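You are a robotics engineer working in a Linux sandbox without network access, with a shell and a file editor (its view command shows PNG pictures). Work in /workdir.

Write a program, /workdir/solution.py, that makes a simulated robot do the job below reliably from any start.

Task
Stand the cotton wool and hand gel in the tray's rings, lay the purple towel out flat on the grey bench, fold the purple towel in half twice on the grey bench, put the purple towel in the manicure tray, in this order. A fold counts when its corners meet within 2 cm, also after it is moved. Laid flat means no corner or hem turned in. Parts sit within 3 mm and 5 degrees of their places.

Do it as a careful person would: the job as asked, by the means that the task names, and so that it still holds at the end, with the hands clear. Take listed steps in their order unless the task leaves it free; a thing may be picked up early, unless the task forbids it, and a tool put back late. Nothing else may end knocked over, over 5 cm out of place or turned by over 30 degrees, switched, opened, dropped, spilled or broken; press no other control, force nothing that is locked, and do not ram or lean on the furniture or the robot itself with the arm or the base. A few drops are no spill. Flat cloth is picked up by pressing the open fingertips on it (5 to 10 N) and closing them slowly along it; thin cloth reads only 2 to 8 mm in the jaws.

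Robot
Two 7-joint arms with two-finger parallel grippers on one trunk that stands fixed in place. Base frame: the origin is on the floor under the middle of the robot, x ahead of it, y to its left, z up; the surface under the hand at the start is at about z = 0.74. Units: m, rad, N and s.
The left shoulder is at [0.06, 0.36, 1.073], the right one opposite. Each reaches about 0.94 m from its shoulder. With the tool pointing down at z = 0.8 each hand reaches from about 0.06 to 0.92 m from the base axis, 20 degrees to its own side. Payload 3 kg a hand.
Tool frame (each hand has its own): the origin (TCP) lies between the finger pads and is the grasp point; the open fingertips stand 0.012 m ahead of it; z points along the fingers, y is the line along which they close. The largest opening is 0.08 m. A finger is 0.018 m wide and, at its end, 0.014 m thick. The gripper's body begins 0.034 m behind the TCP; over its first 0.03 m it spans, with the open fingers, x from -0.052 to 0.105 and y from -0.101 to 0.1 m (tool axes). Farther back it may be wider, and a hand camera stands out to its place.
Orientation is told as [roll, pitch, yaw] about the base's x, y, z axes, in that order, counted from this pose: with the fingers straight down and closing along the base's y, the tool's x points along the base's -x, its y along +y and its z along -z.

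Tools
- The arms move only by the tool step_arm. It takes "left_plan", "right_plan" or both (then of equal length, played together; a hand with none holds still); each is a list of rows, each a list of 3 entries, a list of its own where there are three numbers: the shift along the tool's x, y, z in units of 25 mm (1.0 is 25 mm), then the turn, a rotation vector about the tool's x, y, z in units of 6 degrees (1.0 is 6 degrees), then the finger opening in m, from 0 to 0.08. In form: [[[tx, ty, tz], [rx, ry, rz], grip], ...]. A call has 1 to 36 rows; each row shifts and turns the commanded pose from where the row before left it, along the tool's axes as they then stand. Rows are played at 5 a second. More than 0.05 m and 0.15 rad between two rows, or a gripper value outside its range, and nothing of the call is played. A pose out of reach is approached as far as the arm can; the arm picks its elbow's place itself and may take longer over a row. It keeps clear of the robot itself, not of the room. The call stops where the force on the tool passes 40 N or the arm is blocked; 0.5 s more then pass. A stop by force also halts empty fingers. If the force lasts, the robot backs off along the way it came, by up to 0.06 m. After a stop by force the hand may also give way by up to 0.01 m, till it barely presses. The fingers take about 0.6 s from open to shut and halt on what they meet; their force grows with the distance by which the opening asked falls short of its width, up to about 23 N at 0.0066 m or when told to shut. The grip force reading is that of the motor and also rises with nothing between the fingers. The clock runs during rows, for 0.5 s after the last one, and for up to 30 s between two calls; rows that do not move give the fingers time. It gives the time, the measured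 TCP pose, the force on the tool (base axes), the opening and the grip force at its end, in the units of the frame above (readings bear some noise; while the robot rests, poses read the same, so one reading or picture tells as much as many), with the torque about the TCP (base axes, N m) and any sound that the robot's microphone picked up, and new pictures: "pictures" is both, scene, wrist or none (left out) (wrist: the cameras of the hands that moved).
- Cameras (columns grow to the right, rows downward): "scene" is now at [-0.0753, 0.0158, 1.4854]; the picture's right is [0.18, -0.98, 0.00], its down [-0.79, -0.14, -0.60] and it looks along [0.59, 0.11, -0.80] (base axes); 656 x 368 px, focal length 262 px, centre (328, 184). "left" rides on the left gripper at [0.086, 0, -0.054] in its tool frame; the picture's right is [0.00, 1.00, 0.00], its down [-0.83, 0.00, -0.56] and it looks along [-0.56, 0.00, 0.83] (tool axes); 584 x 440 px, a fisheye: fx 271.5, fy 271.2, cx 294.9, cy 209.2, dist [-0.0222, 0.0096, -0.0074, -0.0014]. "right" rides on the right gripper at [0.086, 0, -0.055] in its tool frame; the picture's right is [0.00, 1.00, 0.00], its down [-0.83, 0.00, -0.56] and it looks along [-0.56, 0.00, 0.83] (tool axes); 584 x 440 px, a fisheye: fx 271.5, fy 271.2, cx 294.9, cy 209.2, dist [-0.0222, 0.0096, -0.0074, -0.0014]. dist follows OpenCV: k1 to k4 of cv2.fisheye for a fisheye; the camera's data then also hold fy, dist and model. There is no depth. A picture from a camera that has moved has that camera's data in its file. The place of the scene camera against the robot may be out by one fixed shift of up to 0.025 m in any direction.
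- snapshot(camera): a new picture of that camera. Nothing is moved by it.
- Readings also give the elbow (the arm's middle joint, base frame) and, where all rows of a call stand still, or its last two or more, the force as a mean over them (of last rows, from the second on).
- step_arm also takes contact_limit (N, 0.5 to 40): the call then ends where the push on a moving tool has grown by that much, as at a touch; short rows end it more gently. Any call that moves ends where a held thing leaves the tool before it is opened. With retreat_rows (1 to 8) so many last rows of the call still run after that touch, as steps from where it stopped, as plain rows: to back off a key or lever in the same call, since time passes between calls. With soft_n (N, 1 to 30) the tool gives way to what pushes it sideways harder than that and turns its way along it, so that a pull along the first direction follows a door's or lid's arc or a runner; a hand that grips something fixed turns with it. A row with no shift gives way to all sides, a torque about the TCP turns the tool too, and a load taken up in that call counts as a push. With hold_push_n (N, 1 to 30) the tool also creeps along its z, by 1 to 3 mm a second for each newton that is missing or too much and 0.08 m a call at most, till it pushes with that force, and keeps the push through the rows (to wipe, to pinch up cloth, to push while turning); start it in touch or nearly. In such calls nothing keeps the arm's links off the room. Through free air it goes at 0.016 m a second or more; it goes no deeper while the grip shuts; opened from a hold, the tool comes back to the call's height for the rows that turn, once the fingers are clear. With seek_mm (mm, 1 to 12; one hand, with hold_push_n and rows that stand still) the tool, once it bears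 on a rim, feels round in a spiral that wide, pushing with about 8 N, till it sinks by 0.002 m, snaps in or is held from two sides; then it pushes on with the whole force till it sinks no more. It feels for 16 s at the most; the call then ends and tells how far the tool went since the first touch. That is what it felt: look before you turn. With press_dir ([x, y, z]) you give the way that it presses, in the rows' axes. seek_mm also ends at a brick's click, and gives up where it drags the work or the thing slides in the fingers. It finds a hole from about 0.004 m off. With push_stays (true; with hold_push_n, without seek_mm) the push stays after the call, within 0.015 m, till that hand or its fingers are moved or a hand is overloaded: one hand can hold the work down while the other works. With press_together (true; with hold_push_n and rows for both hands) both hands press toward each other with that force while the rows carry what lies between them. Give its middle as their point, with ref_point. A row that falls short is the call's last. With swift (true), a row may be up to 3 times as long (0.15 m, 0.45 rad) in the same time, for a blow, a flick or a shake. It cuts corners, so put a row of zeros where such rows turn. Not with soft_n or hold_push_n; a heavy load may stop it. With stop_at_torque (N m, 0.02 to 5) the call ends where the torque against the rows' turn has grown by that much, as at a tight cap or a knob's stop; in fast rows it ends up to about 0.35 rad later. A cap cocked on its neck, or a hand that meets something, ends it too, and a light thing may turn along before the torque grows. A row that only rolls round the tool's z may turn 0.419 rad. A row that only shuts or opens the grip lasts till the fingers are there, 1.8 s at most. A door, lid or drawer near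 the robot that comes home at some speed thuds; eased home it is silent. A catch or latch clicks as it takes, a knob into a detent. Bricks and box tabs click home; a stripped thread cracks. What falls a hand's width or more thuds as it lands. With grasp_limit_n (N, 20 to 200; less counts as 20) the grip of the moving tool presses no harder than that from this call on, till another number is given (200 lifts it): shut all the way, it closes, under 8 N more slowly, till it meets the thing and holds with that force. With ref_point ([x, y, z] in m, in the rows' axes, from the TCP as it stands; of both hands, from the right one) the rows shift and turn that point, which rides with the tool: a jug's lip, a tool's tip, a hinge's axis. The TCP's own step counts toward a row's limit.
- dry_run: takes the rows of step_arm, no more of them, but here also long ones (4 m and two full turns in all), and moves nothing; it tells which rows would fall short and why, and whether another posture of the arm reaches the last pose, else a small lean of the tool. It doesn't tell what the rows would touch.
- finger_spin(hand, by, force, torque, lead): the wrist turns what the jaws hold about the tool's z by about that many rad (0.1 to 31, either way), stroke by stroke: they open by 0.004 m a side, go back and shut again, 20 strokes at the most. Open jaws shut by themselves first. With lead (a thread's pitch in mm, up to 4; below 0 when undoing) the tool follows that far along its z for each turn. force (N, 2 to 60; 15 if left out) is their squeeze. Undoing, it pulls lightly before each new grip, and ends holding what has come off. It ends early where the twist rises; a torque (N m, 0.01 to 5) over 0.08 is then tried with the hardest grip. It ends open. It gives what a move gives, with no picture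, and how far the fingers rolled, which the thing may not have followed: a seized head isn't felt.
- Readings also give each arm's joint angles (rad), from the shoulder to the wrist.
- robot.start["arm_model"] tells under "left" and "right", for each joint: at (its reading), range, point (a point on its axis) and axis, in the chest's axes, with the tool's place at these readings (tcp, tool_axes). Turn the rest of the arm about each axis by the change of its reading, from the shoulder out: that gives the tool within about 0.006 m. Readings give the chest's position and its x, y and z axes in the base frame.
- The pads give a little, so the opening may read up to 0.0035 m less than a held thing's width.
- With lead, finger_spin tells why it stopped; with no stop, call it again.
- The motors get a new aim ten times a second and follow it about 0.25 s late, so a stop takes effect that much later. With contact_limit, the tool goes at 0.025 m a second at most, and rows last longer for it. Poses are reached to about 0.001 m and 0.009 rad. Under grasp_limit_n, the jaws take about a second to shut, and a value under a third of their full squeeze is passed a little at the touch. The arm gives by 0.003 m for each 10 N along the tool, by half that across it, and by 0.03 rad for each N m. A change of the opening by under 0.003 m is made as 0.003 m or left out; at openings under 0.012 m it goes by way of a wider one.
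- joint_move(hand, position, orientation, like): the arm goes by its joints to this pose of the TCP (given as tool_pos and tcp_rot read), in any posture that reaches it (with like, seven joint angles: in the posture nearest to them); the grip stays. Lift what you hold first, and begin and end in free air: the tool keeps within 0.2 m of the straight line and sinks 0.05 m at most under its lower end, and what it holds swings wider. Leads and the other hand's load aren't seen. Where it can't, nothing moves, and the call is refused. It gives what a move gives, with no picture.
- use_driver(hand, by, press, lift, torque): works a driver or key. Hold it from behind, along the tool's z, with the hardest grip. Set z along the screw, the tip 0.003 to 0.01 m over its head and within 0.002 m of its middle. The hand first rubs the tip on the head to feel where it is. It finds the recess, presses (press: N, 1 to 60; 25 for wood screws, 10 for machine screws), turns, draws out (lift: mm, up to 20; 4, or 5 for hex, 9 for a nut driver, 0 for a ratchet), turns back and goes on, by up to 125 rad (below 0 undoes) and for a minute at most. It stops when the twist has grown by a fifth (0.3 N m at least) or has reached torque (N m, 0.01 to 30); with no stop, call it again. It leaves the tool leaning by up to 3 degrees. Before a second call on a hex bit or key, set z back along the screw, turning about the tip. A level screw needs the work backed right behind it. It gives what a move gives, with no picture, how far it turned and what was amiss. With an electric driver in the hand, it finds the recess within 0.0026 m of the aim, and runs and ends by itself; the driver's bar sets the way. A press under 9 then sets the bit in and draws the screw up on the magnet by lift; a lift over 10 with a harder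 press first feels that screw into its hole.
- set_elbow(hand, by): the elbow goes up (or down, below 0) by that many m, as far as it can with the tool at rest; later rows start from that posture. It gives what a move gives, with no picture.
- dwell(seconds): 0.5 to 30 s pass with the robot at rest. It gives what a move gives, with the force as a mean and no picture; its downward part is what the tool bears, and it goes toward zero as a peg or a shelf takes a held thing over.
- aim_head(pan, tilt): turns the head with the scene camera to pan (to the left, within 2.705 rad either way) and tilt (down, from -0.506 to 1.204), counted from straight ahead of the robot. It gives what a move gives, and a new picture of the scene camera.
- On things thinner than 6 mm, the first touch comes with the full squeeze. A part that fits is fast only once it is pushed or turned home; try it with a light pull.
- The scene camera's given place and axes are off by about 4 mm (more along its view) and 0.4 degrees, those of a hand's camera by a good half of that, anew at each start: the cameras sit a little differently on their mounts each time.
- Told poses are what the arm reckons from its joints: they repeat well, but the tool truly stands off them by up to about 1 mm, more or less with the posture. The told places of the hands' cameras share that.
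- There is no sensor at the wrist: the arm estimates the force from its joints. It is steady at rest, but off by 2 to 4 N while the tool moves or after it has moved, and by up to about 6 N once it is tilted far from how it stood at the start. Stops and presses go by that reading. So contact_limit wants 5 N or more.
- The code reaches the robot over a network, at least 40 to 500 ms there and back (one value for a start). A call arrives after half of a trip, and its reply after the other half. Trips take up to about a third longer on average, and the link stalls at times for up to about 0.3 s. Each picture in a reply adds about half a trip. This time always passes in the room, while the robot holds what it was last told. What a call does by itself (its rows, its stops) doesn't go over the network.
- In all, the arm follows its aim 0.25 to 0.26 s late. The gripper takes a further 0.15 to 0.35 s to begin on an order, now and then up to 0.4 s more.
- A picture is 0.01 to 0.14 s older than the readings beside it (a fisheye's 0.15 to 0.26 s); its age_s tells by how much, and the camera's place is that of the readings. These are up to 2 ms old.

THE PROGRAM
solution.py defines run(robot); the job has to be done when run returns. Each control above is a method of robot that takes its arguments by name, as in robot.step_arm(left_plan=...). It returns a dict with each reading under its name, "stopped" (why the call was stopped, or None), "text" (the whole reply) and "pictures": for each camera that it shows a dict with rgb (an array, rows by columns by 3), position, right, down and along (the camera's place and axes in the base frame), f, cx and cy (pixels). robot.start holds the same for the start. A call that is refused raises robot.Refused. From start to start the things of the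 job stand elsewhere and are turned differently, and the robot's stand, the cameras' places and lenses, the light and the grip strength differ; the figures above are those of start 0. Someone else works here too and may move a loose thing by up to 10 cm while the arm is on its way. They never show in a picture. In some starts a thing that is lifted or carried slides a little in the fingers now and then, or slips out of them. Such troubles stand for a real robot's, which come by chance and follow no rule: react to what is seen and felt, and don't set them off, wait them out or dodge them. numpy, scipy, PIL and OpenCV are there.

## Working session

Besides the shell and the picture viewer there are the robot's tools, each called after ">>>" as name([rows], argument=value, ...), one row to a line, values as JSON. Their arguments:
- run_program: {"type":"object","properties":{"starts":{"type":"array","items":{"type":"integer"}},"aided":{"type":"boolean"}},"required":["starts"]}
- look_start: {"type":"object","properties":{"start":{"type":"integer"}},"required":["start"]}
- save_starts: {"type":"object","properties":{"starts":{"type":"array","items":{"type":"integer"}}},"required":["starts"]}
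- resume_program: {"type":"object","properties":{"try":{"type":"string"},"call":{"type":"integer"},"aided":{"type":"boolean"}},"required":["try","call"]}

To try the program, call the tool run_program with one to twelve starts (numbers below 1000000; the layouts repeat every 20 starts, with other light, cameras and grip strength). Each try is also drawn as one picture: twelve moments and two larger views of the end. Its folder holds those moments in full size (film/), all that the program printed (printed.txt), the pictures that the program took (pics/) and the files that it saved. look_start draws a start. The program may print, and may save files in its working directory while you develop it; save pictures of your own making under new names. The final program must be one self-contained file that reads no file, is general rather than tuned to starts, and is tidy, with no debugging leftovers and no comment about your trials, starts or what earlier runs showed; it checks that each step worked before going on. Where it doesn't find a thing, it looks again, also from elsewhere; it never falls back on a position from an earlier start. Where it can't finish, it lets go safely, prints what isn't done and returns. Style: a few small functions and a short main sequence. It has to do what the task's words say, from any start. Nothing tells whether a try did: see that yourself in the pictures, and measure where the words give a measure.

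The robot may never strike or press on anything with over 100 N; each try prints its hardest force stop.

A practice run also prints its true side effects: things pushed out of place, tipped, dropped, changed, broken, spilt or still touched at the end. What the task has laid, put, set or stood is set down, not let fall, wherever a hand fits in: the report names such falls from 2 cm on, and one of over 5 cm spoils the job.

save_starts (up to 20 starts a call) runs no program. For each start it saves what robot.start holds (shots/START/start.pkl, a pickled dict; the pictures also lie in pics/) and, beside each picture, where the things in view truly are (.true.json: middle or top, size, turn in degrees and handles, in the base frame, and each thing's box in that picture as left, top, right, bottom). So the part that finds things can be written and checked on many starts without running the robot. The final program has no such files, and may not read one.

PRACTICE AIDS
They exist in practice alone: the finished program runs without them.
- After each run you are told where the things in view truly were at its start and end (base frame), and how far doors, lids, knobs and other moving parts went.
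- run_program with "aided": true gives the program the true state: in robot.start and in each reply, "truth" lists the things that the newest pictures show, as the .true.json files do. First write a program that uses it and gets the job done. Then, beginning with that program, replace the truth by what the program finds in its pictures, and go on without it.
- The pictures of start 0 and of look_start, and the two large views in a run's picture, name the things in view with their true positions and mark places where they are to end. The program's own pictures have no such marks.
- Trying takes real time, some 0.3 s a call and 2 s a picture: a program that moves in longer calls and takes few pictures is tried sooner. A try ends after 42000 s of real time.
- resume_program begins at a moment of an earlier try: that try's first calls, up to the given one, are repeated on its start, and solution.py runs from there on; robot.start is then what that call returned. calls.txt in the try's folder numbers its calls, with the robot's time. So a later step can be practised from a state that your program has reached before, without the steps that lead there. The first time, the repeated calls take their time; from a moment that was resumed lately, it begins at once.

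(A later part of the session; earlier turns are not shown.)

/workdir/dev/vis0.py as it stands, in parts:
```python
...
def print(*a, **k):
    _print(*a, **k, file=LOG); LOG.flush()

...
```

View /workdir/dev/v.png

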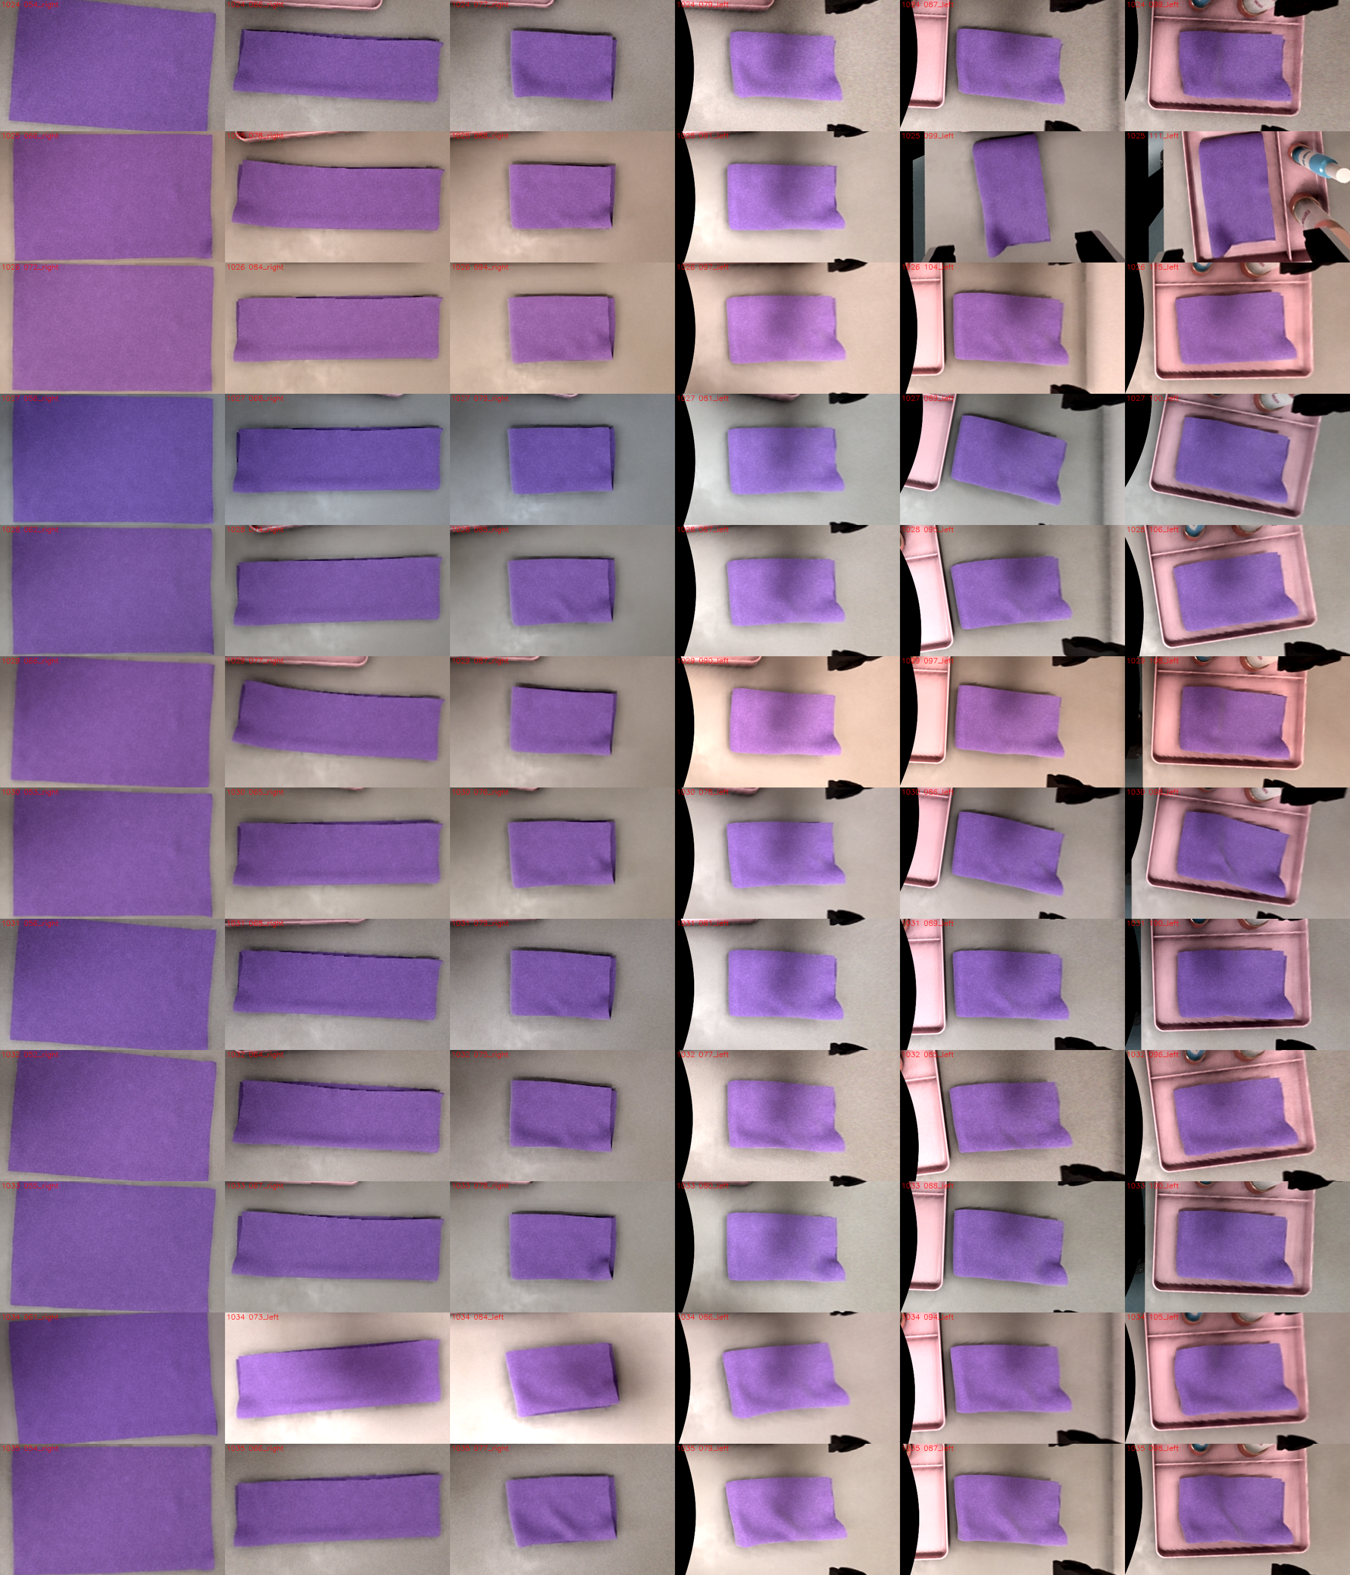

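```bash
cd /workdir; cat dev/p1_geo.py dev/p3_see.py
```

```text
"""Stands the cotton wool and the hand gel in the tray's rings, then lays the towel out, folds it twice and stows it.

Places are in the base frame, in metres. Points with two numbers lie in the plane of the bench.
"""
from collections import namedtuple
from contextlib import suppress
from itertools import permutations, takewhile

import cv2
import numpy as np
from scipy.interpolate import interp1d
from scipy.ndimage import gaussian_filter1d, maximum_filter1d
from scipy.optimize import least_squares
from scipy.spatial.transform import Rotation

# The robot
HANDS = ("left", "right")
SHOULDER = {"left": np.array([0.06, 0.36, 1.073]), "right": np.array([0.06, -0.36, 1.073])}
MID_YAW = {"left": np.radians(-50), "right": np.radians(75)}
PARKED = {"left": ([0.48, 0.36, 0.96], -0.6), "right": ([0.48, -0.48, 1.0], 1.2)}
CAMERA = np.array([0.086, 0.0, -0.054])
PAD = np.array([-0.0013, 0.046, 0.0054])
FINGERTIP, OPEN, SHUT = 0.012, 0.08, 0.0
X, Y, UP = np.array([1.0, 0.0]), np.array([0.0, 1.0]), np.array([0.0, 0.0, 1.0])

# The things. A Band is the coloured part of a round thing: its radius and the heights of its ends over the foot.
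Band = namedtuple("Band", "colour radius low high")
Thing = namedtuple("Thing", "name colour height hold band ring ring_place")
JAR = Thing("cotton wool", "gold", 0.068, 0.042,
            Band("shiny gold", 0.026, 0.054, 0.068), Band("thin gold", 0.031, 0.0, 0.014), (-0.101, 0.06))
GEL = Thing("hand gel", "blue", 0.088, 0.059,
            Band("blue", 0.016, 0.0, 0.068), Band("thin gold", 0.022, 0.0, 0.014), (-0.101, -0.06))
BENCH, BENCH_FRONT, TRAY_FLOOR, TRAY_RIM = 0.74, 0.27, 0.744, 0.76
TRAY_SIZE, WELL_PLACE = np.array([0.29, 0.33]), (0.043, 0.0)
TOWEL_LENGTH, TOWEL_WIDTH = 0.435, 0.274
CLEAR = 0.86  # with the tool this high, the fingers pass over all that stands on the bench


class Setback(Exception):
    """Something didn't go as meant: let go, look again and try anew."""


# ---------------------------------------------------------------- geometry

def unit(v):
    return np.asarray(v, float) / np.linalg.norm(v)


def left_of(v):
    return np.array([-v[1], v[0]])


def heading(v):
    return np.arctan2(v[1], v[0])


def toward(angle):
    return np.array([np.cos(angle), np.sin(angle)])


def distance(a, b):
    return np.linalg.norm(np.subtract(a[:2], b[:2]))


def at(p, z):
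    return np.array([p[0], p[1], z])


def axes(yaw=0.0, pitch=0.0, roll=0.0):
    """The tool's axes, as columns."""
    return Rotation.from_euler("xyz", [roll, pitch, yaw]).as_matrix() @ np.diag([-1.0, 1.0, -1.0])


def leaned(R, way, angle):
    """The axes R, tipped so that the fingers point by that angle toward way."""
    return Rotation.from_rotvec(np.cross(-UP, at(unit(way[:2]), 0)) * angle).as_matrix() @ R


def jaws_along(way, near_yaw):
    """Fingers down and closing along way: of the two yaws that do so, the one nearer to near_yaw."""
    return axes((heading(way) - near_yaw) % np.pi + near_yaw - np.pi / 2)


def nearer_hand(p):
    return min(HANDS, key=lambda hand: distance(p, SHOULDER[hand]))


def stretch(hand, p, R):
    """How far the wrist is from the shoulder at this pose."""
    out = at(p - SHOULDER[hand], 0)
    out = unit(out - R[:, 2] * (out @ R[:, 2]))
    return np.linalg.norm(p - 0.207 * R[:, 2] - 0.088 * out - SHOULDER[hand])


def reachable(hand, p, R, way=None, least=0.245):
    """The pose at p that leans least from R, to or from way, and leaves the elbow within its range."""
    way = p - SHOULDER[hand] if way is None else way
    options = [leaned(R, way, sign * angle) for angle in np.arange(0, 0.71, 0.025) for sign in (1, -1)]
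    return p, min(options, key=lambda S: max(0, least - stretch(hand, p, S), stretch(hand, p, S) - 0.705))


# ---------------------------------------------------------------- pictures

# A colour is told by r = log(red / green) and b = log(blue / green), counted from the bench's grey, and by the green.
# Its patches are tidied in steps: a size over 0 closes gaps of that width, one under 0 removes what is thinner.
Colour = namedtuple("Colour", "test tidying")
COLOURS = {
    "pink": Colour(lambda r, b, green: (r + b > 0.1) & (r > 0.04) & (b < 0.16), [-0.015]),
    "gold": Colour(lambda r, b, green: (r - b > 0.09) & (b < 0), [-0.008, 0.014]),
    "thin gold": Colour(lambda r, b, green: (r - b > 0.09) & (b < 0), [-0.0015]),
    "shiny gold": Colour(lambda r, b, green: (r - b > 0.09) & (b < 0) | (green > 178) & ((r < 0.06) | (b < 0.02)),
                         [-0.01]),
    "blue": Colour(lambda r, b, green: (r < -0.15) & (b > 0.03), [-0.002, 0.03]),
    "purple": Colour(lambda r, b, green: (b > 0.23) & (r > 0.04), [-0.003, 0.003]),
    "vivid": Colour(lambda r, b, green: np.hypot(r, b) > 0.3, [-0.008]),
}


def project(cam, points):
    x, y, z = ((points - np.array(cam["position"])) @ cam[axis] for axis in ("right", "down", "along"))
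    off = np.hypot(x, y) + 1e-9
    angle = np.minimum(np.arctan2(off, z), 1.5)
    bent = angle * np.polyval([*cam["dist"][::-1], 1], angle ** 2) if "dist" in cam else np.tan(angle)
    return cam["cx"] + cam["f"] * x * bent / off, cam["cy"] + cam.get("fy", cam["f"]) * y * bent / off


def sample(cam, layers, points):
    """What a picture's layers hold at a grid of points."""
    return cv2.remap(layers, *np.float32(project(cam, points)), cv2.INTER_LINEAR)


def tints(rgb):
    light = np.log(cv2.GaussianBlur(rgb.astype(np.float32), (0, 0), 0.8) + 5)
    return light[..., ::2] - light[..., 1:2]


def commonest_tint(cam):
    tint = tints(cam["rgb"])[cam["rgb"][..., 1] > 60]
    counts, reds, blues = np.histogram2d(*tint.T, bins=80, range=[(-0.4, 0.4)] * 2)
    i, j = np.unravel_index(cv2.GaussianBlur(counts, (0, 0), 1.5).argmax(), counts.shape)
    return np.float32([reds[i], blues[j]]) + 0.005


def mount_error(cam, p, R):
    """How far a hand's camera sits from its told place, in tool axes, judged by the open hand's black pads."""
    pads = p + np.array([PAD, PAD * [1, -1, 1]]) @ R.T
    light, seen = cv2.GaussianBlur(cam["rgb"][..., 1], (0, 0), 1), []
    for u, v in np.int32(project(cam, pads)).T:
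        window = light[v - 50:v + 50, u - 45:u + 45]
        dark = np.uint8(window <= np.sqrt(np.percentile(window, 8) * np.median(window)))
        _, _, stats, middles = cv2.connectedComponentsWithStats(cv2.morphologyEx(dark, cv2.MORPH_OPEN, np.ones((5, 5))))
        seen.append(middles[1 + stats[1:, cv2.CC_STAT_AREA].argmax()] + [u - 45, v - 50])
    fit = least_squares(lambda shift: np.ravel(np.transpose(project(cam, pads - R @ shift)) - seen), np.zeros(3))
    return fit.x if np.abs(fit.fun).max() < 2.5 and np.abs(fit.x).max() < 0.01 else np.zeros(3)


def shows(cam, colour, points):
    """Whether the picture has that colour at each of a grid of points."""
    tint, rgb = sample(cam, tints(cam["rgb"]) - cam["grey"], points), sample(cam, cam["rgb"], points)
    return COLOURS[colour].test(tint[..., 0], tint[..., 1], rgb[..., 1]) & (rgb.max(-1) > 20)


def whiteness(cam, points):
    """The mean brightness at a grid of points, with the tray's pink counted as dark."""
    return np.mean(sample(cam, cam["rgb"], points)[..., 1] * ~shows(cam, "pink", points))


def area(outline):
    return cv2.contourArea(np.float32(outline), oriented=True)


def patches(cam, colour, centre, z, half=0.4, step=0.001):
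    """The anticlockwise outlines of a colour's patches as they fall on the plane at height z, largest first."""
    line = np.arange(-half, half, step)
    grid = np.stack(np.broadcast_arrays(centre[0] + line, centre[1] + line[:, None], z), -1)
    mask = np.uint8(shows(cam, colour, grid))
    for size in COLOURS[colour].tidying:
        disc = cv2.getStructuringElement(cv2.MORPH_ELLIPSE, (round(abs(size) / step) | 1,) * 2)
        mask = cv2.morphologyEx(mask, cv2.MORPH_CLOSE if size > 0 else cv2.MORPH_OPEN, disc)
    edges = cv2.findContours(mask, cv2.RETR_CCOMP, cv2.CHAIN_APPROX_NONE)[0]
    outlines = [centre[:2] + line[edge[::-1, 0]] for edge in edges]
    return sorted((outline for outline in outlines if area(outline) > 1e-4), key=area, reverse=True)


def box(outline, way=X):
    """The least rectangle round an outline: its middle, its axis nearest to way, and its size along and across."""
    angle = np.radians(cv2.minAreaRect(np.float32(outline))[2])
    along = max((toward(angle + k * np.pi / 2) for k in range(4)), key=lambda axis: axis @ way)
    frame = np.array([along, left_of(along)])
    low, high = (outline @ frame.T).min(0), (outline @ frame.T).max(0)
    return (low + high) / 2 @ frame, along, high - low


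def fit_band(cam, band, foot):
    """The foot of the upright band that is seen close to the given one, or None."""
    eye, ways, z = np.array(cam["position"]), toward(np.arange(32) * np.pi / 16), foot[2] + band.high

    def misfit(foot, outline):
        ends = foot + np.outer([band.low, band.high], UP)
        scale = (eye[2] - z) / (eye[2] - ends[:, 2:])
        return ((eye + (ends - eye) * scale)[:, :2] @ ways + band.radius * scale).max(0) - (outline @ ways).max(0)

    for outline in patches(cam, band.colour, foot, z, 0.08, 0.0004):
        fit = least_squares(misfit, foot, args=[outline], x_scale=0.01, loss="soft_l1", f_scale=0.0005)
        if np.abs(fit.fun).mean() < 0.0016 and np.abs(fit.x - foot).max() < 0.025:
            return fit.x
    return None


Corner = namedtuple("Corner", "index tip back fore angle blunt")


def evenly(outline):
    """The outline, smoothed, with a point at every millimetre."""
    loop = gaussian_filter1d(outline, 1.2, axis=0, mode="wrap")
    loop = np.vstack([loop, loop[:1]])
    run = np.r_[0, np.cumsum(np.linalg.norm(np.diff(loop, axis=0), axis=1))]
    return np.stack([np.interp(np.arange(0, run[-1], 0.001), run, column) for column in loop.T], -1)


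def line_through(points):
    middle = points.mean(0)
    way = np.linalg.svd(points - middle, full_matrices=False)[2][0]
    return middle, way * np.sign(way @ (points[-1] - points[0]))


def meeting(line, other):
    (p, u), (q, v) = line, other
    return p + u * ((q - p) @ left_of(v)) / (u @ left_of(v))


def corners_of(outline):
    """The corners of an even, anticlockwise outline, with the ways in which its two edges leave each."""
    before, after = outline - np.roll(outline, 15, 0), np.roll(outline, -15, 0) - outline
    turn = (heading(after.T) - heading(before.T) + np.pi) % (2 * np.pi) - np.pi
    found = []
    for i in np.flatnonzero((turn > 0.7) & (turn == maximum_filter1d(turn, 31, mode="wrap"))):
        back, fore = (line_through(outline[(i + sign * np.arange(5, 32)) % len(outline)]) for sign in (-1, 1))
        tip = meeting(back, fore)
        blunt = np.linalg.norm(outline - tip, axis=1).min()
        found.append(Corner(i, tip, back[1], fore[1], np.arccos(back[1] @ fore[1]), blunt))
    return found


def rectangle(outline):
    """Where the outline's four sides meet: near left, near right, far right, far left."""
    middle, along, size = box(outline)
    sides = []
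    for k in range(4):
        out = toward(heading(along) + (k + 1) * np.pi / 2)
        reach, span = (outline - middle) @ out, (outline - middle) @ left_of(out)
        sides.append(line_through(outline[(reach > reach.max() - 0.03) & (np.abs(span) < span.max() - 0.025)]))
    return np.array([meeting(sides[k], sides[(k + 1) % 4]) for k in range(4)])


class Tray(namedtuple("Tray", "middle way")):
    """The tray's middle, and the way from its rings to its well."""

    def place(self, offset):
        return self.middle + np.asarray(offset) @ [self.way, left_of(self.way)]

    def covers(self, p, margin):
        return np.all(np.abs([self.way, left_of(self.way)] @ (p - self.middle)) < TRAY_SIZE / 2 + margin)

    def floor_at(self, p):
        return TRAY_FLOOR if self.covers(p, 0) else BENCH


def tray_in(cam):
    ring_side = np.stack(np.mgrid[-0.135:-0.065:0.002, -0.1:0.1:0.002], -1)
    for outline in patches(cam, "pink", cam["position"], TRAY_RIM):
        middle, way, size = box(outline)
        if np.abs(np.sort(size) - TRAY_SIZE).max() < 0.015:
            way = way if size[0] < size[1] else left_of(way)
            return max((Tray(middle, way), Tray(middle, -way)),
                       key=lambda tray: shows(cam, "gold", np.insert(tray.place(ring_side), 2, TRAY_RIM, -1)).sum())
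    return None
```

```bash
cd /workdir; cat dev/p4_stand.py; python3 - <<'EOF'
import ast,re
src=open('/workdir/solution.py').read(); t=ast.parse(src)
names=[n.name for n in ast.walk(t) if isinstance(n,(ast.FunctionDef,ast.ClassDef))]
for n in t.body:
    if isinstance(n,ast.Assign):
        names+=[x.id for tt in n.targets for x in ast.walk(tt) if isinstance(x,ast.Name)]
    if isinstance(n,(ast.Import,ast.ImportFrom)): names+=[(a.asname or a.name) for a in n.names]
print('unused:',[n for n in names if len(re.findall(r'\b'+re.escape(n)+r'\b',src))<2])
print(re.findall(r'open\(|truth|pickle|print\(.*',src))
EOF
```

```text
# ---------------------------------------------------------------- finding things

VANTAGES = np.array([(0.0, 0.0), (-0.12, 0.08), (0.15, 0.08), (0.0, -0.2)])


def rough_place(arms, hand, colour):
    """Where the head's camera showed a large patch of that colour, or else the place under the hand."""
    cam = arms.robot.start["pictures"]["scene"]
    seen = patches(dict(cam, grey=commonest_tint(cam)), colour, 0.55 * X, TRAY_RIM, 0.7, 0.003)
    seen = [outline for outline in seen if area(outline) > 0.015 and np.ptp(outline, axis=0).max() < 0.5]
    return box(seen[0])[0] if seen else arms.pos(hand)[:2]


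def thing_in(cam, thing, tray):
    """The rough place of the patch of the thing's colour closest to the tray, or else of a scrap that is no ring's."""
    found = []
    for outline in patches(cam, thing.colour, tray.middle, BENCH + (thing.band.low + thing.band.high) / 2):
        place, scrap = outline.mean(0), area(outline) < 0.7 * thing.band.radius ** 2
        of_ring = scrap and min(distance(place, tray.place(each.ring_place)) for each in (JAR, GEL)) < 0.07
        if np.ptp(outline, axis=0).max() < 0.1 and outline[:, 0].min() > BENCH_FRONT and not of_ring:
            found.append((scrap, distance(place, tray.middle), *place))
    return np.array(min(found)[2:]) if found else None


def survey(arms, near, things=(), first=0):
    """Finds the tray, and the rough places of the things, from one vantage after another."""
    tray, places = None, dict.fromkeys(things)
    for offset in np.roll(VANTAGES, -first, axis=0):
        cam = arms.look("left", at(near + offset + [0.02, 0.08], BENCH + 0.4))
        tray = tray or tray_in(cam)
        if tray:
            near = tray.middle
            places = {thing: thing_in(cam, thing, tray) if place is None else place for thing, place in places.items()}
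            if all(place is not None for place in places.values()):
                return tray, places
    raise Setback("the tray, the cotton wool or the hand gel is not to be seen")


def look_down(arms, band, near):
    """The foot of a ring or a thing, as seen from straight above, or None if it isn't upright. Also the picture."""
    for _ in range(2):
        cam = arms.look("left", near + (band.high + 0.17) * UP, -np.pi / 2 * (near[0] > 0.68), 0.2)
        foot, seen = fit_band(cam, band, near), patches(cam, band.colour, near, near[2] + band.high, 0.08)
        if foot is not None or not seen:
            break
        near = at(box(seen[0])[0], near[2])
    return foot, cam


def lying_in(cam, thing, near):
    """The foot of a thing that lies on its side close to near, and the way from there to its top."""
    band = thing.band
    length, z = band.high - band.low, BENCH + band.radius
    for outline in patches(cam, thing.colour, near, z + 0.002, 0.08, 0.0005):
        middle, way, size = box(outline)
        if (size[0] > size[1]) != (length > 2 * band.radius):
            way, size = left_of(way), size[::-1]
        if abs(size[0] - length) < 0.02 and abs(size[1] - 2 * band.radius) < 0.012 and size.max() > 1.3 * size.min():
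            spots = np.stack(np.mgrid[length / 2 + 0.007:length / 2 + 0.018:0.001, -0.006:0.006:0.001], -1)
            white = max((way, -way),
                        key=lambda w: whiteness(cam, np.insert(middle + spots @ [w, left_of(w)], 2, z, -1)))
            top = -white if band.low else white
            return middle - top * (band.low + band.high) / 2, top
    raise Setback(f"the {thing.name} is to be found neither standing nor lying")


# ---------------------------------------------------------------- standing things in their rings

def holding_axes(places, other):
    """Axes at which the hand's body keeps off the other thing at all these places, with as little turn as may be."""
    def merit(yaw):
        x, y = axes(yaw)[:2, :2].T @ (other - np.array(places)).T
        return min(np.max([-0.052 - x, x - 0.105, np.abs(y) - 0.1], axis=0).min(), 0.025) - 0.002 * abs(yaw)

    closest = min(places, key=lambda p: distance(p, SHOULDER["left"]))
    return reachable("left", at(closest, 0.825), axes(max(np.radians(np.arange(-200, 50, 10)), key=merit)))[1]


def route(start, end, other):
    """Short stages from start to end that pass the other thing at a distance."""
    marks, side = [start, end], left_of(unit(end - start))
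    if abs((other - start) @ side) < 0.08 and (other - start) @ (other - end) < 0:
        roomy = [p for p in (other + 0.09 * side, other - 0.09 * side) if distance(p, SHOULDER["left"]) > 0.33]
        marks.insert(1, min(roomy or [other + 0.09 * X], key=lambda p: distance(p, start) + distance(p, end)))
    return [start] + [p for a, b in zip(marks, marks[1:])
                      for p in np.linspace(a, b, int(distance(a, b) / 0.04) + 2)[1:]]


def colour_edge(arms, thing):
    """How far down the held thing its front turns less red (gold to white, white to blue): this tells a slide."""
    drop, angle = np.mgrid[0.004:0.045:0.0005, -0.7:0.7:0.1]
    front = [thing.band.radius * np.cos(angle), thing.band.radius * np.sin(angle), thing.hold - thing.height + drop]
    points = arms.pos("left") + np.stack(front, -1) @ axes(split_yaw("left", arms.rot("left"))[0]).T
    cam = arms.picture("left")
    red = np.median(sample(cam, tints(cam["rgb"]), points)[..., 0], axis=1)
    return drop[np.argmax(np.cumsum(red - (red.max() + red.min()) / 2)), 0]


def grasp(arms, thing, p):
    """Lowers the open hand to p and shuts it on the thing."""
    arms.move({"left": [(p,)]}, speed=0.08, contact_limit=10)
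    if arms.pos("left")[2] > p[2] + 0.008:
        raise Setback(f"the fingers don't get round the {thing.name}")
    arms.move({"left": [(None, None, SHUT)]}, rest=4, pictures="wrist")
    if abs(arms.opening("left") - 2 * thing.band.radius) > 0.005:
        raise Setback(f"the {thing.name} is not in the fingers")


def take(arms, thing, foot, R, settled):
    """Grips the thing, after a last look at it unless it has twice been found in the same place."""
    arms.travel({"left": (foot + (thing.height + 0.045) * UP, R, OPEN)}, rest=2, pictures="wrist")
    seen = fit_band(arms.picture("left"), thing.band, foot)
    if (not settled if seen is None else distance(seen, foot) > 0.007):
        raise Setback(f"the {thing.name} has been moved")
    grasp(arms, thing, foot + thing.hold * UP)


def set_upright(arms, thing, foot, top, other, tray):
    """Lays a fallen thing on the free bench beyond the tray. If it lies there already, tips it onto its foot."""
    hold, radius = max(thing.hold, 0.05), thing.band.radius
    start, spot = foot + hold * top, np.array([0.72, tray.middle[1] + 0.25])
    ready = distance(start, spot) < 0.06 and top @ Y > 0.95
    facing = -top if ready else other - start
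    R = jaws_along(left_of(top), np.clip(split_yaw("left", axes(heading(facing)))[0], -2.0, -0.2))
    lean = 0.3 if ready or distance(start, other) < 0.16 else 0.0
    p, S = reachable("left", at(start, tray.floor_at(start) + radius + 0.002), leaned(R, facing, lean))
    arms.travel({"left": (p + 0.06 * UP, S, 2 * radius + 0.016)})
    grasp(arms, thing, p)
    if ready:
        way = [(at(start, BENCH + hold + 0.012),), (None, leaned(R, top, 1.05))]
    else:
        turn = Rotation.from_euler("z", heading(Y) - heading(top)).as_matrix()
        stages = [start, *route(other + unit(start - other) * max(distance(start, other), 0.11), spot, other)]
        way = [reachable("left", at(stage, TRAY_RIM + radius + 0.024), R) for stage in stages] + [(None, turn @ S)]
    arms.move({"left": way}, speed=0.12, ease=2)
    arms.move({"left": [(at(arms.pos("left"), BENCH + (hold if ready else radius)),)]}, speed=0.025, contact_limit=7)
    arms.move({"left": [(None, None, OPEN)]}, rest=3)
    arms.move({"left": [(arms.pos("left") - 0.08 * arms.rot("left")[:, 2],)]}, speed=0.1)


def carry(arms, thing, stages, tray):
    """Carries the thing just over the rim, watching it at each stage. Gives the tool's height over its foot."""
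    R, width, edge, hold = arms.rot("left"), arms.opening("left"), colour_edge(arms, thing), thing.hold
    for i, stage in enumerate(stages):
        arms.move({"left": [(at(stage, TRAY_RIM + 0.007 + hold), R)]}, speed=0.12, rest=1, pictures="wrist")
        slid = colour_edge(arms, thing) - edge
        hold = thing.hold + slid
        if abs(arms.opening("left") - width) > 0.003 or not -0.003 < slid < 0.012:
            back = list(takewhile(lambda p: tray.covers(p, 0.035), stages[i:0:-1]))
            if back and arms.opening("left") > 0.01:
                back.append(stages[i - len(back)])
                arms.move({"left": [(at(p, arms.pos("left")[2] + 0.024), R) for p in back]}, speed=0.12, ease=2)
            raise Setback(f"the {thing.name} slipped")
    return hold


def seat(arms, ring, hold):
    """Lowers the held thing into the ring under it, feeling for the hole if it meets the ring's edge."""
    arms.move({"left": [(at(ring, TRAY_FLOOR + hold - 0.001),)]}, speed=0.025, contact_limit=7)
    if arms.pos("left")[2] - hold > TRAY_FLOOR + 0.005:
        arms.now = arms.robot.step_arm(left_plan=[[[0, 0, 0], [0, 0, 0], SHUT]] * 3, hold_push_n=8, seek_mm=4)
    if arms.pos("left")[2] - hold > TRAY_FLOOR + 0.01:
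        raise Setback("the ring's hole was not found")
    arms.move({"left": [(None, None, min(OPEN, arms.opening("left") + 0.025))]}, rest=3)


def stand_things(arms):
    """Stands both things in their rings. Gives the tray as it stands once both have been seen in there."""
    tray, todo, before = Tray(rough_place(arms, "left", "pink"), X), [JAR, GEL], np.zeros(2)
    setbacks = 0
    for _ in range(18):
        thing, other = todo[0], GEL if todo[0] is JAR else JAR
        try:
            tray, places = survey(arms, tray.middle, (thing, other), setbacks // 2)
            ring, rough = at(tray.place(thing.ring_place), TRAY_FLOOR), at(places[thing], BENCH)
            if distance(rough, ring) > 0.04:
                ring = look_down(arms, thing.ring, ring)[0]
            foot, cam = look_down(arms, thing.band, rough)
            if foot is None:
                fallen = lying_in(cam, thing, rough)
                if todo == [JAR, GEL] and distance(rough, places[GEL]) < 0.13:
                    todo.reverse()  # the gel is in the hand's way
                else:
                    set_upright(arms, thing, *fallen, places[other], tray)
            elif ring is None:
                raise Setback(f"the ring of the {thing.name} is not to be seen")
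            elif distance(foot, ring) < 0.011 and foot[2] < TRAY_FLOOR + 0.007:
                todo.remove(thing)
            else:
                floor = tray.floor_at(foot[:2])
                foot = at(foot, floor if foot[2] < floor + 0.007 else foot[2])
                settled, before = distance(foot, before) < 0.003, foot
                take(arms, thing, foot, holding_axes([foot[:2], ring[:2]], places[other]), settled)
                seat(arms, ring, carry(arms, thing, route(foot[:2], ring[:2], places[other]), tray))
            setbacks = 0
        except Setback:
            setbacks += 1
            let_go(arms)
        if not todo:
            return tray
    raise Setback("still out of its ring: " + ", ".join(thing.name for thing in todo))


def let_go(arms):
    """Sets down whatever is held, well in from the bench's edge, opens the fingers and lifts the hands clear."""
    def attempt(places, **options):
        with suppress(Setback):
            if places:
                arms.move({hand: [reachable(hand, p, arms.rot(hand))] for hand, p in places.items()}, **options)

    holding = [hand for hand in HANDS if arms.grip[hand] == SHUT and arms.opening(hand) > 0.0012]
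    attempt({hand: np.array([0.65, arms.pos(hand)[1], CLEAR]) for hand in holding if arms.pos(hand)[2] > 0.95})
    attempt({hand: at(arms.pos(hand), BENCH + 0.03) for hand in holding}, contact_limit=7)
    arms.move({hand: [(None, None, OPEN)] for hand in HANDS}, rest=3)
    attempt({hand: at(arms.pos(hand), CLEAR + 0.02) for hand in HANDS if arms.pos(hand)[2] < CLEAR}, speed=0.1)
unused: ['__init__']
['print(f"Not done: {\'; \'.join(left)} ({why})")']
```

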